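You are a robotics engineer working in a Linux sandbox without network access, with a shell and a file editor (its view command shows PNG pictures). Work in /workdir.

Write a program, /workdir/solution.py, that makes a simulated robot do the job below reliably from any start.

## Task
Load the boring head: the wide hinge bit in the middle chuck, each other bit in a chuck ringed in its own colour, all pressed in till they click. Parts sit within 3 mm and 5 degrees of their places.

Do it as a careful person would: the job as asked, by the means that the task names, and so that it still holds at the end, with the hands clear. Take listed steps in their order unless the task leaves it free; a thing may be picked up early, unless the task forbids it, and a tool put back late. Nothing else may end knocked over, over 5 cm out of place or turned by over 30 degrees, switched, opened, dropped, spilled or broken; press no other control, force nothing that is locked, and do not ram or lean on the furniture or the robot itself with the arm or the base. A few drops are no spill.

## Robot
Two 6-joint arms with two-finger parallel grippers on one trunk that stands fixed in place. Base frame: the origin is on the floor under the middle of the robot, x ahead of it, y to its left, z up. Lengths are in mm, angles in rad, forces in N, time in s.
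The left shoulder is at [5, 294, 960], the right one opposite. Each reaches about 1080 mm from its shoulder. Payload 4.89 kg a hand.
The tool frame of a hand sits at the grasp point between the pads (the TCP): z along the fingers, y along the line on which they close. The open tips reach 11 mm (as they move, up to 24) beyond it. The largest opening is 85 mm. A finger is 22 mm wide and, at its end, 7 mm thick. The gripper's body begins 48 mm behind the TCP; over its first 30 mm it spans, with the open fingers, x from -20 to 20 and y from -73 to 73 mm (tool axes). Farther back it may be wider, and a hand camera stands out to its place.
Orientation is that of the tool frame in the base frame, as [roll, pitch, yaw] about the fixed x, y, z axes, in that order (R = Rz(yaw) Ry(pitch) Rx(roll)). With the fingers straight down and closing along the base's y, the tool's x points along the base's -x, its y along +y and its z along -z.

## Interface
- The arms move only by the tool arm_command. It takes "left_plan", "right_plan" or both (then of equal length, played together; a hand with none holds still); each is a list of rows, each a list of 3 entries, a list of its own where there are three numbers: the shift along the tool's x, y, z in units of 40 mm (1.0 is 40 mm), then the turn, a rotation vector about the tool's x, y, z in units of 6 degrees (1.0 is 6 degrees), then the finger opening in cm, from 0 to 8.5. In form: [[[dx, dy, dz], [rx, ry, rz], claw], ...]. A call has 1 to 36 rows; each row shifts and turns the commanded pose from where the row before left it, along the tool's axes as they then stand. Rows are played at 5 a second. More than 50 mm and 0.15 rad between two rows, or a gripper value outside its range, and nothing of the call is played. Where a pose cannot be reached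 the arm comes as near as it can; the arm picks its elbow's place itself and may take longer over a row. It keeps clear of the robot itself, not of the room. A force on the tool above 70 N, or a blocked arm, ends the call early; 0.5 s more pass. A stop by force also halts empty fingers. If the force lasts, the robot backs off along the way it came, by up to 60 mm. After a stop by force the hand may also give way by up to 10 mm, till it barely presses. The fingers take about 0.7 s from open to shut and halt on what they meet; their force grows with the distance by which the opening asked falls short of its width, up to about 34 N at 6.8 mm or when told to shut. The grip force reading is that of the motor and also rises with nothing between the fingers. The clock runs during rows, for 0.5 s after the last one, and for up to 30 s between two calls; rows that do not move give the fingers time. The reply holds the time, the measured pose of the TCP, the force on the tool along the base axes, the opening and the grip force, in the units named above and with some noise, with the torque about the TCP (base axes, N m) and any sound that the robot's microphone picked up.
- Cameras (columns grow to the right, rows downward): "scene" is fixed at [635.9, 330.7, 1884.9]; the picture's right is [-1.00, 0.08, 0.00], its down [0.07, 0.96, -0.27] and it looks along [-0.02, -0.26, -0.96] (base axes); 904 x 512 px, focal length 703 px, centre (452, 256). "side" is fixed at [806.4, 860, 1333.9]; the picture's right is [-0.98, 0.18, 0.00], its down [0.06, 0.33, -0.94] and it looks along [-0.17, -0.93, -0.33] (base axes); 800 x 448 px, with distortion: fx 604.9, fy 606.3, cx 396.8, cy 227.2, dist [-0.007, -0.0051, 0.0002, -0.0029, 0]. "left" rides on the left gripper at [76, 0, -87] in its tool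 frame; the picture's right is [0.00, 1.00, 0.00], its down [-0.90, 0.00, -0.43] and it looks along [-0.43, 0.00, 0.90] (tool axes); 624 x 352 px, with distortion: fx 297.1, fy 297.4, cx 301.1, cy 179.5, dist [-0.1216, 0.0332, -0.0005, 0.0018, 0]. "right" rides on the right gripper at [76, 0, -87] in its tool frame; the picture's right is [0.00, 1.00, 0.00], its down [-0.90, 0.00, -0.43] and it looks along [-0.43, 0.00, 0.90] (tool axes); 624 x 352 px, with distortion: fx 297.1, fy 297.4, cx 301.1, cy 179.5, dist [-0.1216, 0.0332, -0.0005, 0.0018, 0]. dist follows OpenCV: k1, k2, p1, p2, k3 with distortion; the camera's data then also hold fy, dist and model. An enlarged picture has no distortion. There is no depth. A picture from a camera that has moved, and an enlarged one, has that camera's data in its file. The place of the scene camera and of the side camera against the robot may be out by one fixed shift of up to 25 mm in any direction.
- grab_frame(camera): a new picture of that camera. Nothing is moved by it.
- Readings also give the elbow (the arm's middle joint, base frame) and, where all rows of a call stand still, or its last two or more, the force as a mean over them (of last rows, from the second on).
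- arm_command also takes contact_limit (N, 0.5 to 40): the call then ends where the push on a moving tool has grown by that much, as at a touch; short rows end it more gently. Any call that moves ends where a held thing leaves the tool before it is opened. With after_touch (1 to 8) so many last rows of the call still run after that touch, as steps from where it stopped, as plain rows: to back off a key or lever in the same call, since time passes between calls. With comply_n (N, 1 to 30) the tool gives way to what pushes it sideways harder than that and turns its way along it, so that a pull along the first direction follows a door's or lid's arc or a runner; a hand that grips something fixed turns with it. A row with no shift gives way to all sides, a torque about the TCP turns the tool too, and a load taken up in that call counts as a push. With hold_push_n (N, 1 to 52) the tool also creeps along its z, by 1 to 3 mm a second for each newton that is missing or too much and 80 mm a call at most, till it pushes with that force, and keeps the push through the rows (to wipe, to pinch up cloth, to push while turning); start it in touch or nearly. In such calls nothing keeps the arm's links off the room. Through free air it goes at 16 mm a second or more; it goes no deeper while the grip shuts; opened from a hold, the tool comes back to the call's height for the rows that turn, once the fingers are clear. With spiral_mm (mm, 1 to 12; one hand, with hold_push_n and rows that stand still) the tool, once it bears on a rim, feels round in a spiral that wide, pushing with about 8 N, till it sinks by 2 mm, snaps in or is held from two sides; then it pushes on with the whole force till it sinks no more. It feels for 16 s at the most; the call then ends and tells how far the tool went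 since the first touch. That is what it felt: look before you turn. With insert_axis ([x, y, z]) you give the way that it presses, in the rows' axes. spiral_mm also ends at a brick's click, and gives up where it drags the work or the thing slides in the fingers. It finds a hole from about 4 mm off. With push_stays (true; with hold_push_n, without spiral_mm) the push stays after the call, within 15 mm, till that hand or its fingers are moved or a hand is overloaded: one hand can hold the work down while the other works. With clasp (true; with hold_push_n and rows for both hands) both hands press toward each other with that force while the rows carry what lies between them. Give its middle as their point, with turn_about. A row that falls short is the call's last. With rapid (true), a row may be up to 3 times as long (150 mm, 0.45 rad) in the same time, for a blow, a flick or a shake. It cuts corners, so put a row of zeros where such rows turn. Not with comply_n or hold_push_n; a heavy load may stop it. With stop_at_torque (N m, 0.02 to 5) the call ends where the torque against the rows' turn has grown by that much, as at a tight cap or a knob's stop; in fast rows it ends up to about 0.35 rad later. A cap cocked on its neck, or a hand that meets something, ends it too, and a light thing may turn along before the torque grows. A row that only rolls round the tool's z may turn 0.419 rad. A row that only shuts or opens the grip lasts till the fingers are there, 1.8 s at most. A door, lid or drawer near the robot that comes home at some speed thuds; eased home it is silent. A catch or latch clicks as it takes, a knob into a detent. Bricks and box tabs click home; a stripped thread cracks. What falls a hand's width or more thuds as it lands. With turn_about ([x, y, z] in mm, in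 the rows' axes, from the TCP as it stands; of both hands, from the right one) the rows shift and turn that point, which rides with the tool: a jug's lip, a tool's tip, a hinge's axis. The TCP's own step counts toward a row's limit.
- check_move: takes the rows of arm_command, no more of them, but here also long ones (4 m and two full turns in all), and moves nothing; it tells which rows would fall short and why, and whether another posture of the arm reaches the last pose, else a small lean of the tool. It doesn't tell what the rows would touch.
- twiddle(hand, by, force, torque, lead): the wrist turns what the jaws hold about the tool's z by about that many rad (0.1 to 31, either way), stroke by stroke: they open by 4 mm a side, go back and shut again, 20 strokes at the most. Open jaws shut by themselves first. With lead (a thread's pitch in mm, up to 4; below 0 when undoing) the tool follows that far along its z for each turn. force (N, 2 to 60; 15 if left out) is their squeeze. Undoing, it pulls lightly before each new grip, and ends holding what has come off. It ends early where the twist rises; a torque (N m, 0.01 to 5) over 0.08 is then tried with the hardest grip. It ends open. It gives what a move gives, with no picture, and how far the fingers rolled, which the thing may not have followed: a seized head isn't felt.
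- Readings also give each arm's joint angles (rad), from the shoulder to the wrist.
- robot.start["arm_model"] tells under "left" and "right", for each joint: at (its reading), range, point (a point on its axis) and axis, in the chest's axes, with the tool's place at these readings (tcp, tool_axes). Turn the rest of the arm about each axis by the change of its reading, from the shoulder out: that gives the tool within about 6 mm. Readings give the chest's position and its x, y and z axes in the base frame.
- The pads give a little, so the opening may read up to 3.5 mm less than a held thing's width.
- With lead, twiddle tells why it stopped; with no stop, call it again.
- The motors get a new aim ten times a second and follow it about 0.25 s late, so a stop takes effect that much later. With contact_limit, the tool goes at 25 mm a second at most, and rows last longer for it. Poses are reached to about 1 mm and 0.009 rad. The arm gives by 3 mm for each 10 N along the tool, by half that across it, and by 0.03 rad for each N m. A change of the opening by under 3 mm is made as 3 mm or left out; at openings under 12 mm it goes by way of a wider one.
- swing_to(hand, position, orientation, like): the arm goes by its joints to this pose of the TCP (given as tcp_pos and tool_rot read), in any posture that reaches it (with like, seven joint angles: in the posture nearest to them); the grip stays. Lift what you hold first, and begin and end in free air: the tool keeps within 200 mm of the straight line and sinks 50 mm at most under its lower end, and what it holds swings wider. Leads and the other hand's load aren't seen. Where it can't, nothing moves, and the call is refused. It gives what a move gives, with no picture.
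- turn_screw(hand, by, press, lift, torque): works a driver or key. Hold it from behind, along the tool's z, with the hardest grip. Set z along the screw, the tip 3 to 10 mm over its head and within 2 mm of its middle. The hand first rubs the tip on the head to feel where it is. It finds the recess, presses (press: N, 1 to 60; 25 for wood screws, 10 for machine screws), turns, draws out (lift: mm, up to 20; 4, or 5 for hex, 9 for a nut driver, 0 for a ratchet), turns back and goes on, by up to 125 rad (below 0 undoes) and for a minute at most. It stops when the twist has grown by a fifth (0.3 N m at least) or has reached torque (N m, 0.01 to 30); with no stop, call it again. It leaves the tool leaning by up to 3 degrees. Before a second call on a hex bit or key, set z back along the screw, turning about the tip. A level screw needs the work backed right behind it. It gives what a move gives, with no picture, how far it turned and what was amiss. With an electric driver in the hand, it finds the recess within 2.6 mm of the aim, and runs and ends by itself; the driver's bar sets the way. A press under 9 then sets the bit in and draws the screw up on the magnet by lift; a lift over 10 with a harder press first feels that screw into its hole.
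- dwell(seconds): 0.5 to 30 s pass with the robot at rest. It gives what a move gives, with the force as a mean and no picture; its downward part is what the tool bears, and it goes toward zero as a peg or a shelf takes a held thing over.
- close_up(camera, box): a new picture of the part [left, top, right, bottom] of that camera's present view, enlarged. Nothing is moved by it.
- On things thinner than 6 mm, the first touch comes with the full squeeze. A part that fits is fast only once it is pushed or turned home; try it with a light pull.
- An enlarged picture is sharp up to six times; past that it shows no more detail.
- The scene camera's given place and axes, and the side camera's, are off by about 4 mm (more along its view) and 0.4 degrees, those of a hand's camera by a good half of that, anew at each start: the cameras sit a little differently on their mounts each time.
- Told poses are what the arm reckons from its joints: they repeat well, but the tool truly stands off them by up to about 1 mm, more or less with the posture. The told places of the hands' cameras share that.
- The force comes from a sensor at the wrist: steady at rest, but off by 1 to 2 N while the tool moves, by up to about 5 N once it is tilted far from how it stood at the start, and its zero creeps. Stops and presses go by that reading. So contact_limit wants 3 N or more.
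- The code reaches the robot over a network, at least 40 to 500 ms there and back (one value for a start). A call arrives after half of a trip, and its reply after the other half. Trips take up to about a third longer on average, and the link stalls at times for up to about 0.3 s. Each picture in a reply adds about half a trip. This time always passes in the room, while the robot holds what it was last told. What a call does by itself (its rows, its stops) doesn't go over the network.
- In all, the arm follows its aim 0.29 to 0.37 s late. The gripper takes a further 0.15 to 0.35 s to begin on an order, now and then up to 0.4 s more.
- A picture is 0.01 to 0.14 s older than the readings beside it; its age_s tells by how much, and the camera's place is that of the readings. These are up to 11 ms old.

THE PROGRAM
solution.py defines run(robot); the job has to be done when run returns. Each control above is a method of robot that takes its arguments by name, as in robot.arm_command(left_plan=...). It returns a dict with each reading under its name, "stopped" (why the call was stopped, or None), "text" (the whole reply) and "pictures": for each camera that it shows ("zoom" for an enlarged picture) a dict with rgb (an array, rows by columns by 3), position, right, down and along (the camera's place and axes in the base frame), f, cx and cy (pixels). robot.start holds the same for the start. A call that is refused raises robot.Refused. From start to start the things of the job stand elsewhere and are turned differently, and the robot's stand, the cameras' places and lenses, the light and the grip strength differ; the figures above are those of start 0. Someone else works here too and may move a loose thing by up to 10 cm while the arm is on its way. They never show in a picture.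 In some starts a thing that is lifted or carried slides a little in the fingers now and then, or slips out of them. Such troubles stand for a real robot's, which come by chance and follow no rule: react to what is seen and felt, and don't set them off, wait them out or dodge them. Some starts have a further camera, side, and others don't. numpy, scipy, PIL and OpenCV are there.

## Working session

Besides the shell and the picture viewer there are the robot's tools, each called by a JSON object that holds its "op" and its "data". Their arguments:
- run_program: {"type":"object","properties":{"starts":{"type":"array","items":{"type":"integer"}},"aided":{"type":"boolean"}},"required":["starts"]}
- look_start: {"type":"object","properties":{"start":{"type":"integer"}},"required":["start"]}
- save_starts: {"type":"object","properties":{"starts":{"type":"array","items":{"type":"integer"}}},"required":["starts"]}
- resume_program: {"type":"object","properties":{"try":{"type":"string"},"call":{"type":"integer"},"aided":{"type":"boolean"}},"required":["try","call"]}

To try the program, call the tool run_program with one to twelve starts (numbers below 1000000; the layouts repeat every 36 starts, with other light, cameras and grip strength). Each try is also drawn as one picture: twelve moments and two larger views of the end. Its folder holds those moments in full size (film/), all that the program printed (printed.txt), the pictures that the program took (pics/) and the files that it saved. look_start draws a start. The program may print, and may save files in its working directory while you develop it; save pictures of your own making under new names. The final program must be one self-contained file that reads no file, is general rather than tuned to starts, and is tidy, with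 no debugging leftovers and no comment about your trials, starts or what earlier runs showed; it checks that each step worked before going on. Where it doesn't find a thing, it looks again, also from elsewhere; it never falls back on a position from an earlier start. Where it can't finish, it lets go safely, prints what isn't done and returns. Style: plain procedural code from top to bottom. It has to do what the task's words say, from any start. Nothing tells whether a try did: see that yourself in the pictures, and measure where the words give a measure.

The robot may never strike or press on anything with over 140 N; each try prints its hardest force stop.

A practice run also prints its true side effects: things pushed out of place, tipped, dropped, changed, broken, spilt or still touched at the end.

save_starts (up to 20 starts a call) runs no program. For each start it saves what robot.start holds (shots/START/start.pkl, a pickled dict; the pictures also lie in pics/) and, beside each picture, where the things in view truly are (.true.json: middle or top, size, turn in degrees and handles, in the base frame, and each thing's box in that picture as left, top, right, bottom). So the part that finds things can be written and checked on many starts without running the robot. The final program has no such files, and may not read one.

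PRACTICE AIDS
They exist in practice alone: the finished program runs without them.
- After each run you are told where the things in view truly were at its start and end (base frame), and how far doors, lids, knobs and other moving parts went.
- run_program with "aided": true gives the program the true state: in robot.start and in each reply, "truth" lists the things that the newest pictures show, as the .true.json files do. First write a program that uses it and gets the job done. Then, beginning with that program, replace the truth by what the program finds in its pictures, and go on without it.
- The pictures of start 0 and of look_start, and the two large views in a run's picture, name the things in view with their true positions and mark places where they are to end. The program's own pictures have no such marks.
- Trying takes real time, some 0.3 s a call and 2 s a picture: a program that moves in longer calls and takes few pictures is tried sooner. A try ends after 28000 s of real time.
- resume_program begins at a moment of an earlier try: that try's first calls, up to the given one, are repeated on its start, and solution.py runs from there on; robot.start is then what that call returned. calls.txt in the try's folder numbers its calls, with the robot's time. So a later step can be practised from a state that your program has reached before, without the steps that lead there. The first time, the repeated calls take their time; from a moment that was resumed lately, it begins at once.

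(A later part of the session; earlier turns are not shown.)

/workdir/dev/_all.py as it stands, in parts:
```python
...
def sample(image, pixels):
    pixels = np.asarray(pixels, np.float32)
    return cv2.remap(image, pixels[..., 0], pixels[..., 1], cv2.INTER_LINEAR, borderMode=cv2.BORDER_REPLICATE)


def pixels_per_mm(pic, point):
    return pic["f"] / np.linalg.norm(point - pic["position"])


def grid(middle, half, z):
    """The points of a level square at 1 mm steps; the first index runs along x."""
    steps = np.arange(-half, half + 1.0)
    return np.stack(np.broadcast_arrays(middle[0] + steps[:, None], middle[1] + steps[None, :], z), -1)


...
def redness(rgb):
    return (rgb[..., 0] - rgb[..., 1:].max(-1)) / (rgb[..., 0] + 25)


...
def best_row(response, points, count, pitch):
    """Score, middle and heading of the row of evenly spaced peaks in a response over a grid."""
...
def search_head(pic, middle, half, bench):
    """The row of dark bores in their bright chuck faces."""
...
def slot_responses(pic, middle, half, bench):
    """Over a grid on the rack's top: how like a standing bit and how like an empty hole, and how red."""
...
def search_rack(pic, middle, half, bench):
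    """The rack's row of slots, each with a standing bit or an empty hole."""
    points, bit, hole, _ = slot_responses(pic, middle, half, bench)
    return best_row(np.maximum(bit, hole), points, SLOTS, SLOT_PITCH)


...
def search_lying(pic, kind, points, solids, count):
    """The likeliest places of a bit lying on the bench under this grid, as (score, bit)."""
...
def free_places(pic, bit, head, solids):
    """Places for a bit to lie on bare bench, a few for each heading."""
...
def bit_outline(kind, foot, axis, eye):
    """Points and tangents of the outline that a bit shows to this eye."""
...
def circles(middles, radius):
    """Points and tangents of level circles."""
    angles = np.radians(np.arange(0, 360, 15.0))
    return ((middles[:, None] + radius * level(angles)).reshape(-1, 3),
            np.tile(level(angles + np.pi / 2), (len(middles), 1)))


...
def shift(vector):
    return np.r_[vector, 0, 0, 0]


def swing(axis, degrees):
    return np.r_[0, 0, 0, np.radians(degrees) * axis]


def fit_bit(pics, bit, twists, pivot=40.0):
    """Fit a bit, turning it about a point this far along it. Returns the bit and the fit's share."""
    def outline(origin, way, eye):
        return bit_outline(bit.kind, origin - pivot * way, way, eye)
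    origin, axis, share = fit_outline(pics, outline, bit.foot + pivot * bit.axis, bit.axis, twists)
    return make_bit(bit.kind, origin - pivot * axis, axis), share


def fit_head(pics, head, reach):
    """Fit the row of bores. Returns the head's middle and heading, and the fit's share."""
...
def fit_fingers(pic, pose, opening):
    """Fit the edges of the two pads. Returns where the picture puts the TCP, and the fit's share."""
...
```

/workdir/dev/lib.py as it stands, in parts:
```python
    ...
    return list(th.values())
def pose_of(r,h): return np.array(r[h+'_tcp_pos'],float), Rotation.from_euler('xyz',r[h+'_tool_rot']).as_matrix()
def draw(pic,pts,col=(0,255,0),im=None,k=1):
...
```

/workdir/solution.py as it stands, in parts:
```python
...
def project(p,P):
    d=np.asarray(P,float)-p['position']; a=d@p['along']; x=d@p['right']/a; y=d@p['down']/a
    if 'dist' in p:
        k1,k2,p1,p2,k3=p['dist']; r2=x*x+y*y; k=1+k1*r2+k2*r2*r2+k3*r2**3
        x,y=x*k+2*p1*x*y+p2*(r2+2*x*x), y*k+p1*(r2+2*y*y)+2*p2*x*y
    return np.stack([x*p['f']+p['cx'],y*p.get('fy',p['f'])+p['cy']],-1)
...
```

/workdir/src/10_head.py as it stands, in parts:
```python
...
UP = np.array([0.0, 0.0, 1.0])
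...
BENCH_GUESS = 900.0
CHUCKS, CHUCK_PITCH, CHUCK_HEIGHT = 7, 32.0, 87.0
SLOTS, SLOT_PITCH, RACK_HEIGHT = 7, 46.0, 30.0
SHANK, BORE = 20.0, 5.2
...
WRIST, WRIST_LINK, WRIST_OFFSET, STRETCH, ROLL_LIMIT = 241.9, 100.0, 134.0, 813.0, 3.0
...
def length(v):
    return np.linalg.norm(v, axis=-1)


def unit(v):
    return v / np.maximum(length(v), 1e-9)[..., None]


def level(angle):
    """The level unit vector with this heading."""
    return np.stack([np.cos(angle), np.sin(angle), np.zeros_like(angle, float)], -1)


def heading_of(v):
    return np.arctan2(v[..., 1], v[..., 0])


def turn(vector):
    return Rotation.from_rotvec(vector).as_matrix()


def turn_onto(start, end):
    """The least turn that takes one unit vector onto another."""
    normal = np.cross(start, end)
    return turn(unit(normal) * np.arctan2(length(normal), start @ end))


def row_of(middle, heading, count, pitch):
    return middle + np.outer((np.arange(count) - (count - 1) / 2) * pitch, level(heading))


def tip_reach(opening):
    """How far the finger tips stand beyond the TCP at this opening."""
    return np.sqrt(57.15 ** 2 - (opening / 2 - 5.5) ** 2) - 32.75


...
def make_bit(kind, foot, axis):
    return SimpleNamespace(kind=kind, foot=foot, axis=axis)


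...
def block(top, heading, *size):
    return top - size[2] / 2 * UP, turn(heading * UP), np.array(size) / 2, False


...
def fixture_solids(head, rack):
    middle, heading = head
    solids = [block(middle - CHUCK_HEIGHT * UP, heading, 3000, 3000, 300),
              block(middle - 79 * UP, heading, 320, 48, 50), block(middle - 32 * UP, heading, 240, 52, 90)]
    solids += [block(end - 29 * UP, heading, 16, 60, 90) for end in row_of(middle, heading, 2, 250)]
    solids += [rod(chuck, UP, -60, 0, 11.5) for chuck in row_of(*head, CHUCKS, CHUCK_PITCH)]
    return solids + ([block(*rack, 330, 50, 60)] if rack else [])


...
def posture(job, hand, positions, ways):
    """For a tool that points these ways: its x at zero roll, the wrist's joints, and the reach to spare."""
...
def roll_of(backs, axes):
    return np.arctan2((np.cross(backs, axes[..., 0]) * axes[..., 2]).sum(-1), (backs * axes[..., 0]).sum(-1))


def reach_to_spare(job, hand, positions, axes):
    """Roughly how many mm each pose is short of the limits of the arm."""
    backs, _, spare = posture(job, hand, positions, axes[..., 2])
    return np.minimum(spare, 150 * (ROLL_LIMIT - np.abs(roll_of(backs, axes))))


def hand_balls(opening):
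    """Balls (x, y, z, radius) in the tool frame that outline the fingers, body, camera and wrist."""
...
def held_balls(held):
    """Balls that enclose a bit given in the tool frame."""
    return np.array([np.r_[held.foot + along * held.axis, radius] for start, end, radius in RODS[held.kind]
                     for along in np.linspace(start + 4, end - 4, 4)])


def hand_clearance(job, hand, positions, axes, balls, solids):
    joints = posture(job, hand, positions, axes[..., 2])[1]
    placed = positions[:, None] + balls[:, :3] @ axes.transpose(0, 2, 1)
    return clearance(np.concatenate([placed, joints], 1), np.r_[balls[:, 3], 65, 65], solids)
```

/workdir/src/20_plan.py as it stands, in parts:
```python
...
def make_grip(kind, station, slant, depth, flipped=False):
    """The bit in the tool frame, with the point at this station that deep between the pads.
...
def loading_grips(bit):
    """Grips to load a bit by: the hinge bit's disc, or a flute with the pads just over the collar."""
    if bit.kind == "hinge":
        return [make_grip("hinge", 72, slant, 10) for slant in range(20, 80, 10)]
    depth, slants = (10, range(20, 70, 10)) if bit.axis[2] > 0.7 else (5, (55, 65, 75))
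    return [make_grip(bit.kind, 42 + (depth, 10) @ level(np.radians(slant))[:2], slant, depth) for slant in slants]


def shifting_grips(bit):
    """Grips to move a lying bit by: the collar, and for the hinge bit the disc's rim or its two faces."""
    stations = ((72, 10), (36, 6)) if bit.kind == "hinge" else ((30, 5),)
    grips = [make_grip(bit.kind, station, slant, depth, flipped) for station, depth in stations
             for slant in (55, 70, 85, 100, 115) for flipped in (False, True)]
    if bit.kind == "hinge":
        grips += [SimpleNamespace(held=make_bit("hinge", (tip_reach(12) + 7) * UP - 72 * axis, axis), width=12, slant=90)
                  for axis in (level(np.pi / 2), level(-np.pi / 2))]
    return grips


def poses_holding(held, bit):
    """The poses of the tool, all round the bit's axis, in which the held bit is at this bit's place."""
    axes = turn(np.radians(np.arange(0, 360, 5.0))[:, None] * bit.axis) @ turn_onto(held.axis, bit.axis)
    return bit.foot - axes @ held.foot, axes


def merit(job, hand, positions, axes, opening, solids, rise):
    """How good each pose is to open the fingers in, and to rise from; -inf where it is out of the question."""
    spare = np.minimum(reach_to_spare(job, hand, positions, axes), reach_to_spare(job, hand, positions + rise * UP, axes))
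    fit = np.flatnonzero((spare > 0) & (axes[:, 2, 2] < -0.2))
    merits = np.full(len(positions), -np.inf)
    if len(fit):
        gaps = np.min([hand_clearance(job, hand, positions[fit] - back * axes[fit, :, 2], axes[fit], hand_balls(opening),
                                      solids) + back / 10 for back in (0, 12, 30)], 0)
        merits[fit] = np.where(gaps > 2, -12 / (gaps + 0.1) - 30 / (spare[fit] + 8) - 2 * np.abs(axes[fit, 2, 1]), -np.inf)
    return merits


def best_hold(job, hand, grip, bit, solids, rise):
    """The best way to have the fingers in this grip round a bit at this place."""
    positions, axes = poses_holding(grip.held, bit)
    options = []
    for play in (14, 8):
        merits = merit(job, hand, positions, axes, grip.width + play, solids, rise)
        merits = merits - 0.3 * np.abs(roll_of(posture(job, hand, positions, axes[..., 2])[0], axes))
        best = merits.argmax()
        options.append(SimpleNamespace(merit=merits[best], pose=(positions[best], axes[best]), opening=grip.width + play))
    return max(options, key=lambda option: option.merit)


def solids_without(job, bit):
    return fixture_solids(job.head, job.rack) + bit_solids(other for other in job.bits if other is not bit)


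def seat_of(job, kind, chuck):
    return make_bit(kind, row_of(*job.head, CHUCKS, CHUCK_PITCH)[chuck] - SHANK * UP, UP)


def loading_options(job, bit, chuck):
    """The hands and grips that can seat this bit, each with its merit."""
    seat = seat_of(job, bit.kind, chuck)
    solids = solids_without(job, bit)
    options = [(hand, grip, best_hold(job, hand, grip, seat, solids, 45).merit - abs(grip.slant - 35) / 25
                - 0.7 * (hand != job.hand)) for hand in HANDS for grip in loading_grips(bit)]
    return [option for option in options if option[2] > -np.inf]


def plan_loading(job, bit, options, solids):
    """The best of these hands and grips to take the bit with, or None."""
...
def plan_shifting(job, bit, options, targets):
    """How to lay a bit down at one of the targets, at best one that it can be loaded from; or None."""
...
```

```bash
cd /workdir; python3 - <<'E'
s=open('/workdir/src/20_plan.py').read()
a=s.index('def merit('); b=s.index('def solids_without')
s=s[:a]+'''def merit(job, hand, positions, axes, opening, solids, rise):
    """How good each pose is to come to, to open the fingers in and to rise from; -inf where it will not do."""
    spare = np.minimum(*(reach_to_spare(job, hand, positions + up * UP, axes) for up in (0, rise)))
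    tilts = np.arccos(np.clip(-axes[:, 2, 2], -1, 1))
    rolls = roll_of(posture(job, hand, positions, axes[..., 2])[0], axes)
    merits = -30 / (np.maximum(spare, 0) + 8) - 0.3 * np.abs(rolls) - 2 * np.abs(axes[:, 2, 1]) - 2.5 * tilts ** 2
    merits[(spare < 0) | (tilts > np.radians(78))] = -np.inf
    gaps, balls = np.full(len(merits), np.inf), hand_balls(opening)
    for back in (0, 12, 30, 60, 95):
        fit = np.flatnonzero((merits > -np.inf) & (gaps > 1.5))
        backed = positions[fit] - back * axes[fit, :, 2]
        gaps[fit] = np.minimum(gaps[fit], hand_clearance(job, hand, backed, axes[fit], balls, solids))
    return np.where(gaps > 1.5, merits - 14 / np.maximum(gaps, 1), -np.inf)


def best_hold(job, hand, grip, bit, solids, rise):
    """The best way to have the fingers in this grip round a bit at this place."""
    positions, axes = poses_holding(grip.held, bit)
    options = []
    for play in (14, 8):
        merits = merit(job, hand, positions, axes, grip.width + play, solids, rise) - 14 / play
        best = merits.argmax()
        options.append(SimpleNamespace(merit=merits[best], pose=(positions[best], axes[best]), opening=grip.width + play))
    return max(options, key=lambda option: option.merit)


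'''+s[b:]
s=s.replace(''', 45).merit - abs(grip.slant - 35) / 25
                - 0.7 * (hand != job.hand)) for hand in HANDS for grip in loading_grips(bit)]''',''', 45).merit - 0.7 * (hand != job.hand))
               for hand in HANDS for grip in loading_grips(bit)]''')
s=s.replace('''        grips += [SimpleNamespace(held=make_bit("hinge", (tip_reach(12) + 7) * UP - 72 * axis, axis), width=12, slant=90)
                  for axis in (level(np.pi / 2), level(-np.pi / 2))]''','''        grips += [SimpleNamespace(held=make_bit("hinge", (aside, 0, tip_reach(12) + 7.5) - 72 * axis, axis), width=12, slant=90)
                  for axis in (level(np.pi / 2), level(-np.pi / 2)) for aside in (0, -5, 5)]''')
s+='''

def line(start, goal, step):
    """Poses from one to another, at most a row apart."""
    twist = Rotation.from_matrix(goal[1] @ start[1].T).as_rotvec()
    count = int(max(length(goal[0] - start[0]) / step, length(twist) / 0.1)) + 1
    return [(start[0] + part * (goal[0] - start[0]), turn(part * twist) @ start[1])
            for part in np.arange(1, count + 1) / count]


def sweep(job, hand, start, goal):
    """Poses from one to another that lead the wrist straight and keep its last joint within its range."""
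    positions, axes = np.array([start[0], goal[0]]), np.array([start[1], goal[1]])
    rolls = roll_of(posture(job, hand, positions, axes[..., 2])[0], axes)
    part = np.linspace(0, 1, 400)[:, None]
    ways = (1 - part) * axes[0, :, 2] + part * axes[1, :, 2]
    places = (1 - part) * positions[0] + part * positions[1] + WRIST * (unit(ways) - ways) * (1, 1, 0)
    ways, roll = unit(ways), (1 - part) * rolls[0] + part * rolls[1]
    backs = posture(job, hand, places, ways)[0]
    sides = np.cos(roll) * backs + np.sin(roll) * np.cross(ways, backs)
    frames = np.stack([sides, np.cross(ways, sides), ways], -1)
    turns = Rotation.from_matrix(frames[1:] @ frames[:-1].transpose(0, 2, 1)).magnitude()
    rows = np.r_[0, np.cumsum(np.maximum(length(np.diff(places, axis=0)) / 30, turns / 0.11))]
    marks = np.searchsorted(rows, np.linspace(0, rows[-1], int(rows[-1]) + 2)[1:]).clip(0, len(rows) - 1)
    return list(zip(places[marks], frames[marks]))


def route(job, hand, start, goal, balls, solids):
    """The lowest way between two poses that keeps well clear of the solids, or None."""
    best, best_gap = None, -np.inf
    low, high = sorted((start[0][2], goal[0][2]))
    ends = hand_clearance(job, hand, *map(np.array, zip(start, goal)), balls, solids).min()
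    for height in np.arange(low, high + 150, 15.0):
        for backing in (0.0, 0.5, 1.0):
            first, last = ((p + max(height - p[2], 0) * (UP - backing * axes[:, 2] * (1, 1, 0)), axes)
                           for p, axes in (start, goal))
            legs = [line(start, first, 25), sweep(job, hand, first, last), line(last, goal, 20)]
            path = [pose for leg in legs for pose in leg + leg[-1:]]
            fine = [pose for pair in zip([start] + path, path) for pose in line(*pair, 7)]
            positions, axes = map(np.array, zip(*fine))
            gaps = hand_clearance(job, hand, positions, axes, balls, solids)
            room = np.minimum(length(positions - start[0]), length(positions - goal[0]))
            gap = np.min(gaps - np.minimum(10, min(ends, 6) - 1 + room / 6))
            if reach_to_spare(job, hand, positions, axes).min() > -4 and gap > best_gap:
                best, best_gap = path, gap
            if best_gap > 0:
                return best
    return best if best_gap > -5 else None
'''
open('/workdir/src/20_plan.py','w').write(s)
s=open('/workdir/src/10_head.py').read()
s=s.replace("block(middle - CHUCK_HEIGHT * UP, heading, 3000, 3000, 300)","block(middle - (CHUCK_HEIGHT + 1) * UP, heading, 3000, 3000, 300)")
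open('/workdir/src/10_head.py','w').write(s)
E
cat > src/50_move.py <<'E'


# ---------------------------------------------------------------- moving

def pose_of(job, hand):
    return np.array(job.now[hand + "_tcp_pos"]), Rotation.from_euler("xyz", job.now[hand + "_tool_rot"]).as_matrix()


def raised(pose, rise):
    return pose[0] + rise * UP, pose[1]


def backed(pose, back):
    return pose[0] - back * pose[1][:, 2], pose[1]


def in_room(held, pose):
    return make_bit(held.kind, pose[0] + pose[1] @ held.foot, pose[1] @ held.axis)


def in_tool(bit, pose):
    return make_bit(bit.kind, pose[1].T @ (bit.foot - pose[0]), pose[1].T @ bit.axis)


def play(job, poses, rest=1, **options):
    """Move the working hand through these poses, a row for each, and let it rest for some more rows."""
    rows, (position, axes) = [], pose_of(job, job.hand)
    for next_position, next_axes in poses:
        rows.append((axes.T @ (next_position - position) / 40,
                     np.degrees(Rotation.from_matrix(axes.T @ next_axes).as_rotvec()) / 6))
        position, axes = next_position, next_axes
    rows += [(np.zeros(3), np.zeros(3))] * rest
    plan = [[step.tolist(), twist.tolist(), job.openings[job.hand] / 10] for step, twist in rows]
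    for first in range(0, len(plan), 36):
        job.now = job.robot.arm_command(**{job.hand + "_plan": plan[first:first + 36]}, **options)
        if job.now["stopped"]:
            break
    return job.now["stopped"]


def glide(job, goal, step, **options):
    return play(job, line(pose_of(job, job.hand), goal, step), **options)


def set_fingers(job, opening):
    job.openings[job.hand] = float(opening)
    play(job, [], rest=4)


def finger_gap(job):
    return job.now[job.hand + "_gripper_width"]


def check_grip(job):
    if job.grip and abs(finger_gap(job) - job.grip.width) > 3.5:
        raise RuntimeError("the bit is not in the fingers")


def travel(job, goal):
    """Take the working hand, with what it holds, to a pose by a way that is clear of the known things."""
    balls = np.vstack([hand_balls(finger_gap(job)), hand_balls(job.openings[job.hand] or finger_gap(job))]
                      + ([held_balls(job.grip.held)] if job.grip else []))
    for _ in range(2):
        path = route(job, job.hand, pose_of(job, job.hand), goal, balls, solids_without(job, None))
        if path is None:
            raise RuntimeError("no clear way for the hand")
        stopped = play(job, path, rest=0)
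        check_grip(job)
        if stopped:
            raise RuntimeError("the hand was stopped on its way: " + stopped)
        if length(pose_of(job, job.hand)[0] - goal[0]) < 5:
            return
    raise RuntimeError("the hand did not get where it was sent")


def park(job):
    if length(pose_of(job, job.hand)[0] - job.homes[job.hand][0]) > 10:
        travel(job, job.homes[job.hand])


def use_hand(job, hand):
    if hand != job.hand:
        park(job)
        job.hand = hand


# ---------------------------------------------------------------- looking

def moved_camera(pic, position, axes):
    return dict(pic, position=position + axes @ pic["position"],
                **{name: axes @ pic[name] for name in ("right", "down", "along")})


def look(job, camera, middle=None, reach=0.0):
    """A new picture, with the camera's place put right: the whole view, or enlarged round a point."""
    view, offset = job.cameras[camera], job.offsets[camera]
    if camera in HANDS:
        pose = pose_of(job, camera)
        view, offset = moved_camera(view, *pose), pose[1] @ offset
    if middle is None:
        pic = job.robot.grab_frame(camera=camera)["pictures"][camera]
    else:
        size = np.array(view["rgb"].shape[1::-1])
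        half = size * np.clip(reach * pixels_per_mm(view, middle) / size[1], 1 / 11, 0.49)
        centre = np.clip(project(view, middle - offset), half, size - half)
        box = np.round(np.r_[centre - half, centre + half]).astype(int).tolist()
        pic = job.robot.close_up(camera=camera, box=box)["pictures"]["zoom"]
    return dict(pic, position=pic["position"] + offset)


def viewpoints(job, hand, point, distance):
    """Poses from which a hand's camera sees a point from above, the best first and each from elsewhere."""
    poses = [poses_holding(make_bit("red", np.array([-10.0, 0, distance]), make_grip("red", 50, slant, 0).held.axis),
                           make_bit("red", point, UP)) for slant in (5, 15, 30, 45)]
    positions, axes = (np.concatenate(part) for part in zip(*poses))
    merits = merit(job, hand, positions, axes, 85, solids_without(job, None), 20)
    chosen = []
    for index in np.argsort(-merits):
        if merits[index] > -np.inf and all(length(positions[index] - other[0]) > 70 for other in chosen):
            chosen.append((positions[index], axes[index]))
    return chosen[:3]
E
cat > src/60_job.py <<'E'


def find_head(job):
    """Find the head roughly with a fixed camera. Returns that camera's picture."""
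    for camera in [name for name in ("scene", "scene", "side") if name in job.cameras]:
        pic = look(job, camera)
        score, *head = search_head(pic, np.array([750.0, 0, 0]), 400, BENCH_GUESS)
        if score > 0.75:
            job.head = tuple(head)
            return pic
    raise RuntimeError("the boring head is not to be seen")


def measure_head(job, hand):
    """Put a hand's camera right by the hand's own fingers, and measure the head with it."""
    use_hand(job, hand)
    job.openings[hand] = 85.0
    for viewpoint in viewpoints(job, hand, job.head[0], 150):
        travel(job, viewpoint)
        pic, pose = look(job, hand), pose_of(job, hand)
        position, share = fit_fingers(pic, pose, 85.0)
        if share > 0.7:
            job.offsets[hand] = job.offsets[hand] + pose[1].T @ (pose[0] - position)
            pic = look(job, hand, job.head[0], 115)
            score, *head = search_head(pic, job.head[0], 150, job.head[0][2] - CHUCK_HEIGHT)
            head, share = fit_head([pic], head, 5)
            if score > 0.7 and share > 0.6:
                return head, pic
    raise RuntimeError("the chucks are not to be seen from the %s hand" % hand)


def ring_colours(pic, head):
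    """For each chuck, the kind of bit that belongs in it."""
    kinds = []
    for chuck in row_of(*head, CHUCKS, CHUCK_PITCH):
        facing = heading_of(pic["position"] - chuck) + np.radians(np.arange(-80, 81, 10.0))
        ring = chuck + 11.5 * level(facing) - np.array([3, 5, 7])[:, None, None] * UP
        kinds.append("red" if np.mean(redness(sample(np.float32(pic["rgb"]), project(pic, ring))) > 0.25) > 0.3 else "black")
    kinds[CHUCKS // 2] = "hinge"
    return kinds


def survey_head(job):
    find_head(job)
    rough = job.head
    seen, share = fit_head([look(job, "scene", rough[0], 130)], rough, 12)
    heads, pics = zip(*(measure_head(job, hand) for hand in HANDS))
    middle, heading = heads[-1]
    job.head = middle, heading + np.pi * (level(heading) @ (middle - job.bases["right"]) < 0)
    job.offsets["scene"] = job.offsets["scene"] + middle - seen[0]
    job.rings = ring_colours(pics[0], job.head)


def bench_of(job):
    return job.head[0][2] - CHUCK_HEIGHT


def survey_rack(job):
    """Find the rack and the bits that stand in it."""
    park(job)
    pic = look(job, "scene")
    score, *rack = search_rack(pic, job.head[0], 380, bench_of(job))
    if score < 0.6:
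        raise RuntimeError("the rack is not to be seen")
    job.rack = tuple(rack)
    pic = look(job, "scene", job.rack[0], 190)
    points, bit, hole, red = slot_responses(pic, job.rack[0], 170, bench_of(job))
    score, *rack = best_row(np.maximum(bit, hole), points, SLOTS, SLOT_PITCH)
    job.rack = tuple(rack)
    job.bits = [bit for bit in job.bits if bit in job.seated.values()]
    for slot in row_of(*job.rack, SLOTS, SLOT_PITCH):
        near = length(points - slot) < 4
        if bit[near].max() > 0.6:
            job.bits.append(make_bit("red" if red[near].max() > 0.25 else "black", slot - SHANK * UP, UP))


def lying_twists(bit, reach):
    return [shift(reach * level(0.0)), shift(reach * level(np.pi / 2)), shift(2.5 * UP),
            swing(UP, 1.3 * reach), swing(unit(np.cross(UP, bit.axis)), 4)]


def find_lying(job, kind):
    """Find a bit that lies on the bench."""
    park(job)
    points = grid((job.head[0] + job.rack[0]) / 2, 330, bench_of(job))
    for _, bit in search_lying(look(job, "scene"), kind, points, solids_without(job, None), 4):
        bit, share = fit_bit([look(job, "scene", bit.foot + 40 * bit.axis, 60)], bit, lying_twists(bit, 5))
        if share > 0.45:
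            job.bits.append(bit)
            return bit
    raise RuntimeError("no %s bit is to be seen" % kind)


# ---------------------------------------------------------------- handling the bits

def pick(job, bit, plan):
    """Look at a bit from close by, take it as planned and lift it."""
    use_hand(job, plan.hand)
    job.openings[job.hand] = plan.pick.opening + 25
    position, axes = plan.pick.pose
    travel(job, backed(plan.pick.pose, min((bench_of(job) + 125 - position[2]) / -axes[2, 2], 110)))
    pic = look(job, job.hand, bit.foot + 40 * bit.axis, 58)
    standing = bit.axis[2] > 0.7
    twists = [shift(6 * level(0.0)), shift(6 * level(np.pi / 2))] if standing else lying_twists(bit, 5)
    seen, share = fit_bit([pic], bit, twists)
    if share < 0.45:
        raise RuntimeError("the %s bit is not where it was" % bit.kind)
    axes = turn_onto(bit.axis, seen.axis) @ axes
    goal = seen.foot - axes @ plan.grip.held.foot, axes
    job.openings[job.hand] = plan.pick.opening
    stopped = glide(job, backed(goal, 45), 25) or glide(job, goal, 6, contact_limit=6)
    if stopped:
        raise RuntimeError("the fingers met something on their way to the bit")
    job.bits.remove(bit)
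    job.grip = SimpleNamespace(held=plan.grip.held, width=plan.grip.width)
    set_fingers(job, 0)
    check_grip(job)
    glide(job, raised(pose_of(job, job.hand), 30 if standing else 20), 8)
    check_grip(job)


def measure_grip(job):
    """See how the bit sits in the fingers."""
    pose = pose_of(job, job.hand)
    bit = in_room(job.grip.held, pose)
    pic = look(job, job.hand, bit.foot + 28 * bit.axis, 50)
    closing = pose[1][:, 1]
    across = np.cross(closing, bit.axis)
    twists = [shift(5 * bit.axis), shift(3 * across), shift(closing), swing(closing, 6), swing(across, 1.5)]
    seen, share = fit_bit([pic], bit, twists, pivot=72 if bit.kind == "hinge" else 55)
    job.grip.held = in_tool(seen, pose)
    return share


def let_go(job, opening, bit):
    job.grip = None
    set_fingers(job, opening)
    glide(job, backed(pose_of(job, job.hand), 40), 12)
    job.bits.append(bit)


def seat(job, chuck):
    """Put the held bit in a chuck and press it till it clicks."""
    target = seat_of(job, job.grip.held.kind, chuck)
    solids = solids_without(job, None)
    for _ in range(4):
        hold = best_hold(job, job.hand, job.grip, target, solids, 45)
        if hold.merit == -np.inf:
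            raise RuntimeError("the chuck cannot be reached with the bit as it is held")
        travel(job, raised(hold.pose, SHANK + 20))
        measure_grip(job)
        axes = pose_of(job, job.hand)[1]
        axes = turn_onto(axes @ job.grip.held.axis, UP) @ axes
        goal = target.foot - axes @ job.grip.held.foot, axes
        glide(job, raised(goal, SHANK + 12), 10)
        glide(job, raised(goal, SHANK + 3), 5)
        check_grip(job)
        play(job, [], rest=5, hold_push_n=28, spiral_mm=5, insert_axis=(axes.T @ -UP).tolist())
        if "snap" in job.now["text"]:
            let_go(job, hold.opening, target)
            job.seated[chuck] = target
            return
        glide(job, raised(pose_of(job, job.hand), SHANK + 10), 8)
    raise RuntimeError("the bit did not click in")


def lay_down(job, target, hold):
    """Lower the held bit till the bench takes it."""
    travel(job, raised(hold.pose, 20))
    if not glide(job, raised(hold.pose, -6), 2, contact_limit=3):
        raise RuntimeError("the bench was not felt under the bit")
    let_go(job, hold.opening, target)


def load(job, chuck):
    kind = job.rings[chuck]
    loose = [bit for bit in job.bits if bit.kind == kind and bit not in job.seated.values()]
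    bit = min(loose, key=lambda bit: length(bit.foot - job.bases["right"])) if loose else find_lying(job, kind)
    options = loading_options(job, bit, chuck)
    plan = plan_loading(job, bit, options, solids_without(job, bit))
    if bit.axis[2] < 0.7 and (plan is None or plan.merit < -13):
        park(job)
        shifting = plan_shifting(job, bit, options, free_places(look(job, "scene"), bit, job.head, solids_without(job, bit)))
        if shifting:
            pick(job, bit, shifting)
            lay_down(job, shifting.target, shifting.place)
            bit = shifting.target
            plan = plan_loading(job, bit, options, solids_without(job, bit))
    if plan is None:
        raise RuntimeError("there is no way to take the %s bit" % kind)
    pick(job, bit, plan)
    seat(job, chuck)


def start_job(robot):
    start = robot.start
    job = SimpleNamespace(robot=robot, now=start, hand="left", grip=None, head=None, rack=None, rings=[], bits=[],
                          seated={}, cameras=dict(start["pictures"]), homes={}, bases={}, openings={})
    job.offsets = {camera: np.zeros(3) for camera in job.cameras}
    for hand in HANDS:
        position, axes = job.homes[hand] = pose_of(job, hand)
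        job.cameras[hand] = moved_camera(job.cameras[hand], -axes.T @ position, axes.T)
        job.bases[hand] = np.add(start["chest position"], start["arm_model"][hand]["point"][0])
        job.openings[hand] = 85.0
    return job


def run(robot):
    job = start_job(robot)
    survey_head(job)
    survey_rack(job)
    for chuck in (6, 5, 4, 2, 1, 0, 3):
        for _ in range(3):
            try:
                load(job, chuck)
                break
            except RuntimeError as trouble:
                print("trouble:", trouble)
                if job.grip and abs(finger_gap(job) - job.grip.width) < 3.5:
                    return
                job.grip = None
                glide(job, backed(pose_of(job, job.hand), 50), 15)
                job.openings[job.hand] = 40.0
                survey_rack(job)
    park(job)
E
cat > dev/log.py <<'E'


# ======== practice logging (not part of the final program)
import time as _time, pickle as _pickle, traceback as _tb
np.set_printoptions(suppress=True, precision=1, linewidth=220)
_S = SimpleNamespace(job=None, truth=[], n=0, t0=_time.time())
def _desc(R): return 'az%.0f/t%.0f' % (np.degrees(heading_of(R[:, 2])), np.degrees(np.arccos(np.clip(-R[2, 2], -1, 1))))
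def _wrap(name, after=None, before=None):
    f = globals()[name]
    def g(*a, **k):
        if before: before(*a, **k)
        r = f(*a, **k)
        if after: after(r, *a, **k)
        return r
    globals()[name] = g
class _Robot:
    def __init__(s, r): s.r = r; s.start = r.start; s.Refused = r.Refused
    def __getattr__(s, n):
        f = getattr(s.r, n)
        def g(**k):
            r = f(**k); _S.n += 1
            if r.get('truth'): _S.truth = r['truth']
            return r
        return g
def _near(c):
    T = [t for t in _S.truth if 'bit' in t['name'] and 'block' not in t['name']]
    if not T: return ''
    t = min(T, key=lambda t: length(c - t['centre']))
    return 'TRUTH %s err %s tilt %s' % (t['name'][:5], c - t['centre'], t['tilt'])
def _play(r, job, poses, rest=1, **o):
    h = job.hand; p, R = pose_of(job, h); n = job.now
    extra = ' | '.join(l for l in n['text'].split('\n') if not l.startswith(('chest', 'left_', 'right_', 'time_s')))
    print('   #%d t%.0f %s rows %d at %s %s err %s F %s w %.1f/%.0f %s %s' % (_S.n, n['time_s'], h[0], len(poses), p, _desc(R), (p - poses[-1][0]) if poses else '', np.array(n[h + '_force']), n[h + '_gripper_width'], n[h + '_finger_force'], ','.join(o), extra), flush=True)
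def _look(r, job, camera, *a, **k):
    r['n'] = _S.n
    _pickle.dump(dict(r, rgb=cv2.imencode('.png', r['rgb'])[1], truth=_S.truth, pose=pose_of(job, job.hand), hand=job.hand, gap=finger_gap(job)), open('p%03d.pkl' % _S.n, 'wb'))
def _save(pic, pts, tag, old=None):
    im = pic['rgb'].copy()
    for P, col in ((old, (0, 120, 255)), (pts, (0, 255, 0))):
        if P is not None:
            for u in project(pic, P):
                if np.abs(u).max() < 5000: cv2.circle(im, np.round(u * 16).astype(int).tolist(), 10, col, -1, cv2.LINE_AA, 4)
    cv2.putText(im, '%d %s' % (pic['n'], tag), (3, 14), 0, .5, (255, 0, 255), 1, cv2.LINE_AA)
    cv2.imwrite('f%03d.jpg' % pic['n'], im[..., ::-1])
def _fit_bit(r, pics, bit, twists, **k):
    b, sh = r; e = pics[0]['position']
    _pickle.dump((bit, twists, k, b, sh), open('b%03d.pkl' % pics[0]['n'], 'wb'))
    print('   fit #%d %s share %.2f foot %s moved %s turned %.1f head %.0f slope %.1f %s' % (pics[0]['n'], b.kind, sh, b.foot, b.foot - bit.foot, np.degrees(np.arccos(min(1, b.axis @ bit.axis))), np.degrees(heading_of(b.axis)), np.degrees(np.arcsin(np.clip(b.axis[2],-1,1))), _near(b.foot + 39.3 * b.axis)))
    _save(pics[0], bit_outline(b.kind, b.foot, b.axis, e)[0], '%s %.2f' % (b.kind, sh), bit_outline(b.kind, bit.foot, bit.axis, e)[0][::4])
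def _fit_head(r, pics, *a):
    print('   head #%d' % pics[0]['n'], r[0][0], '%.2f share %.2f' % (np.degrees(r[0][1]), r[1]))
    _save(pics[0], circles(row_of(*r[0], 7, 32), BORE)[0], 'head %.2f' % r[1])
def _plan(r, job, bit, *a):
    if r and bit.__dict__.get('kind') and (len(a) and not _S.__dict__.get('quiet')):
        print('PLAN %s w%.0f axis %s pick %s %.1f total %.1f' % (r.hand, r.grip.width, r.grip.held.axis, _desc(r.pick.pose[1]), r.pick.merit, r.merit), 'to %s h%.0f' % (r.target.foot, np.degrees(heading_of(r.target.axis))) if hasattr(r, 'target') else '')
def _quiet(*a): _S.quiet = True
def _loud(r, *a): _S.quiet = False; _plan(r, *a)
_wrap('play', _play); _wrap('look', _look); _wrap('fit_bit', _fit_bit); _wrap('fit_head', _fit_head)
_wrap('plan_loading', _plan); _wrap('plan_shifting', _loud, _quiet)
_wrap('fit_fingers', lambda r, pic, pose, w: print('   fingers #%d' % pic['n'], pose[1].T @ (pose[0] - r[0]), '%.2f' % r[1]))
_wrap('survey_head', lambda r, job: print('HEAD', job.head, job.rings, job.offsets))
_wrap('survey_rack', lambda r, job: print('RACK', job.rack, [(b.kind, b.foot) for b in job.bits]))
_wrap('load', before=lambda job, c: print('LOAD', c, 'call', _S.n, 'real %.0f' % (_time.time() - _S.t0)))
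_wrap('search_lying', lambda r, *a: print('   lying', [(round(s, 2), b.foot) for s, b in r]))
_run = run
def run(robot):
    try: _run(_Robot(robot))
    except Exception: print('CRASH', _tb.format_exc())
    print('END calls', _S.n, 'real %.0f' % (_time.time() - _S.t0))
E
cat > dev/build.sh <<'E'
#!/bin/bash
cd /workdir; cat src/*.py > solution.py; [ "$1" = final ] || cat dev/log.py >> solution.py; python3 -m py_compile solution.py && wc -l solution.py
E
chmod +x dev/build.sh; sed -i 's/^def pose_of/def pose_r/' dev/lib.py
python3 - <<'E'
s=open('/workdir/src/10_head.py').read()
s=s.replace('''    return SimpleNamespace(kind=kind, foot=foot, axis=axis)''','''    return SimpleNamespace(name=object(), kind=kind, foot=foot, axis=axis)''')
open('/workdir/src/10_head.py','w').write(s)
E
python3 dev/t8.py | cut -c1-200 | head -12; dev/build.sh
```

```text
0 l30 -25/30 -6.6 | l30 -20/30 -6.7 | l30 -20/30 -6.6 | l20 -15/20 -5.3 | l20 -60/20 -6.6 | l20 -10/20 -6.1 | NONE | h -135 [l20 l30 l40 l50 l60 r20 r30 r40 r50 r60 ] t 3.4
1 r20 25/20 -5.1 | r20 25/20 -5.0 | r20 25/20 -5.0 | r20 30/20 -4.8 | r20 35/20 -5.1 | r20 30/20 -5.0 | l50 -50/29 -9.4 | h 131 [l20 l30 l40 l50 l60 r20 r30 r40 r50 r60 ] t 3.9
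2 r20 25/20 -5.1 | r20 25/20 -5.0 | r20 25/20 -5.0 | r20 25/20 -4.8 | r20 35/20 -5.0 | r20 30/20 -4.9 | l50 -29/29 -11.4 | h 156 [l20 l30 l40 l50 l60 r20 r30 r40 r50 r60 ] t 3.6
3 r20 25/20 -4.8 | r20 25/20 -4.9 | r20 30/20 -4.9 | r20 30/20 -4.8 | r20 35/20 -5.1 | r20 30/20 -4.9 | NONE | h -57 [l20 l30 l40 l50 l60 r20 r30 r40 r50 r60 ] t 5.9
4 l20 -20/20 -5.5 | l20 -15/20 -5.1 | l20 -15/20 -5.1 | l20 -10/20 -4.8 | l20 40/20 -5.4 | l20 -5/20 -5.1 | l60 -142/20 -11.7 | h 22 [l20 l30 l40 l50 l60 r20 r30 r40 r50 r60 ] t 3.5
5 l20 -20/20 -5.8 | l20 -20/20 -5.7 | l20 -20/20 -5.6 | l20 -15/20 -4.9 | l20 35/20 -5.8 | l20 -10/20 -5.5 | NONE | h 5 [l20 l30 l40 l50 l60 r20 r30 r40 r50 r60 ] t 3.1
6 l20 -25/20 -5.7 | l20 -20/20 -5.6 | l20 -20/20 -5.5 | l20 -15/20 -4.9 | l20 25/20 -5.8 | l20 -15/20 -5.5 | l60 -124/19 -11.5 | h 49 [l20 l30 l40 l50 l60 r20 r30 r40 r50 r60 ] t 3.3
7 l20 -15/20 -5.6 | l20 -15/20 -5.3 | l20 -10/20 -5.3 | l20 -10/20 -4.9 | l20 40/20 -5.6 | l20 -5/20 -5.3 | l60 125/20 -15.5 | h -66 [l20 l30 l40 l50 l60 r20 r30 r40 r50 r60 ] t 4.3
8 r20 30/20 -4.8 | r20 30/20 -4.9 | r20 30/20 -4.9 | r20 30/20 -4.8 | r20 30/20 -5.0 | r20 30/20 -4.9 | NONE | h 0 [l20 l30 l40 l50 l60 r20 r30 r40 r50 r60 ] t 4.5
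9 r20 25/20 -5.1 | r20 25/20 -5.0 | r20 25/20 -5.0 | r20 25/20 -4.9 | r20 40/20 -5.6 | r20 30/20 -5.1 | NONE | h -64 [l20 l30 l40 l50 l60 r20 r30 r40 r50 r60 ] t 4.9
10 r20 25/20 -5.0 | r20 30/20 -5.0 | r20 30/20 -4.9 | r20 30/20 -4.8 | r20 35/20 -5.0 | r20 30/20 -4.9 | l40 -126/39 -9.4 | h 54 [l20 l30 l40 l50 l60 r20 r30 r40 r50 r60 ] t 3.5
11 r20 30/20 -4.8 | r20 30/20 -4.9 | r20 30/20 -4.9 | r20 30/20 -4.8 | r20 35/20 -5.0 | r20 30/20 -4.9 | NONE | h -15 [l20 l30 l40 l50 l60 r20 r30 r40 r50 r60 ] t 3.9
1089 solution.py
```

```bash
cd /workdir; sed -i 's/(10, range(20, 70, 10)) if bit.axis/(10, range(30, 70, 10)) if bit.axis/' src/20_plan.py; dev/build.sh
```

```text
1089 solution.py
```

{"op": "run_program", "data": {"starts": [1], "aided": true}}

```text
start 1: the program ran to its end; ended at 20 s after 11 calls; force stops 0; side effects: none; picture: runs/008_start1/film.png
truly, at the start (base frame, mm): red dowel bit middle [711.0, 97.0, 949.0], turned -43.0 degrees; black dowel bit middle [617.0, -4.0, 949.0], turned -43.0 degrees; red dowel bit middle [680.0, 63.0, 949.0], turned -43.0 degrees; hinge bit middle [838.0, 87.0, 915.0], turned -52.0 degrees; red dowel bit middle [586.0, -37.0, 949.0], turned -43.0 degrees; black dowel bit middle [743.0, 131.0, 949.0], turned -43.0 degrees; red dowel bit middle [649.0, 30.0, 949.0], turned -43.0 degrees; bit block middle [680.0, 63.0, 915.0], turned -133.0 degrees; bench dog middle [790.0, -265.0, 898.0], turned -45.0 degrees
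truly, at the end (base frame, mm): red dowel bit middle [711.0, 97.0, 949.0], turned -43.0 degrees; black dowel bit middle [617.0, -4.0, 949.0], turned -43.0 degrees; red dowel bit middle [680.0, 63.0, 949.0], turned -43.0 degrees; hinge bit middle [838.0, 87.0, 915.0], turned -52.0 degrees; red dowel bit middle [586.0, -37.0, 949.0], turned -43.0 degrees; black dowel bit middle [743.0, 131.0, 949.0], turned -43.0 degrees; red dowel bit middle [649.0, 30.0, 949.0], turned -43.0 degrees; bit block middle [680.0, 63.0, 915.0], turned -133.0 degrees; yellow parts tray middle [849.0, -113.0, 917.0], turned 45.0 degrees; bench dog middle [858.0, -197.0, 898.0], turned -45.0 degrees; bench dog middle [790.0, -265.0, 898.0], turned -45.0 degrees; brass knob middle [940.0, -240.0, 918.0], turned 161.0 degrees; blue parts tray middle [965.0, -216.0, 917.0], turned 45.0 degrees; brass knob middle [990.0, -190.0, 918.0], turned -35.0 degrees; walnut peg middle [1001.0, 18.0, 905.0], turned 43.0 degrees; walnut peg middle [1025.0, 42.0, 905.0], turned 43.0 degrees
   head #2 [754.2 -46.9 988.3] 44.99 share 0.55
   #3 t6 l rows 18 at [ 710.8  -26.5 1128.7] az-26/t15 err [-0.3  0.  -0.6] F [-0.2  0.4 -0.4] w 85.3/0  left joints allow a turn about the tool's z of: [2.967, -2.967]
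   fingers #4 [ 3.  -1.1 -3.1] 0.86
   head #5 [751.4 -42.9 986. ] 44.65 share 0.52
   #6 t12 l rows 15 at [ 740.6   35.4 1112.5] az-80/t30 err [0.1 0.  0.6] F [ 1.7 -1.4 -0.5] w 85.3/0  left joints allow a turn about the tool's z of: [1.92, -4.189]
   fingers #7 [-0.3  0.3  0.2] 0.76
   head #8 [751.  -44.2 985.9] 44.90 share 0.55
   #9 t19 l rows 23 at [ 682.5  -88.8 1112. ] az30/t30 err [-0.   0.   0.1] F [-1.3  1.1 -1. ] w 85.3/0  left joints allow a turn about the tool's z of: [4.189, -1.92]
   fingers #10 [ 0.9  0.4 -0.3] 0.93
   head #11 [750.6 -41.9 986.8] 44.89 share 0.44
CRASH Traceback (most recent call last):
  File "solution.py", line 1087, in run
    try: _run(_Robot(robot))
         ~~~~^^^^^^^^^^^^^^^
  File "solution.py", line 1005, in run
    survey_head(job)
    ~~~~~~~~~~~^^^^^
  File "solution.py", line 1032, in g
    r = f(*a, **k)
  File "solution.py", line 842, in survey_head
    heads, pics = zip(*(measure_head(job, hand) for hand in HANDS))
                  ~~~^^^^^^^^^^^^^^^^^^^^^^^^^^^^^^^^^^^^^^^^^^^^^^
  File "solution.py", line 842, in <genexpr>
    heads, pics = zip(*(measure_head(job, hand) for hand in HANDS))
                        ~~~~~~~~~~~~^^^^^^^^^^^
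  File "solution.py", line 824, in measure_head
    raise RuntimeError("the chucks are not to be seen from the %s hand" % hand)
RuntimeError: the chucks are not to be seen from the left hand

END calls 11 real 25
```

```bash
cd /workdir; cat dev/mont.py; python3 dev/mont.py dev/m.jpg 2 runs/008_start1/f*.jpg; wc -l src/*
```

```text
import sys
from PIL import Image, ImageDraw
out,cols=sys.argv[1],int(sys.argv[2]); fs=sys.argv[3:]
ims=[Image.open(f).convert('RGB') for f in fs]
w=max(i.width for i in ims); h=max(i.height for i in ims)
W=Image.new('RGB',(w*cols,h*((len(ims)+cols-1)//cols)))
for k,(i,f) in enumerate(zip(ims,fs)):
    ImageDraw.Draw(i).text((4,2),'/'.join(f.split('/')[-3:]) if 'pics' in f else '/'.join(f.split('/')[-2:]),fill=(255,0,255),font_size=14); W.paste(i,((k%cols)*w,(k//cols)*h))
W.save(out,quality=92)
  176 src/10_head.py
  161 src/20_plan.py
  126 src/30_vision.py
  211 src/35_fit.py
  121 src/50_move.py
  225 src/60_job.py
 1020 total
```

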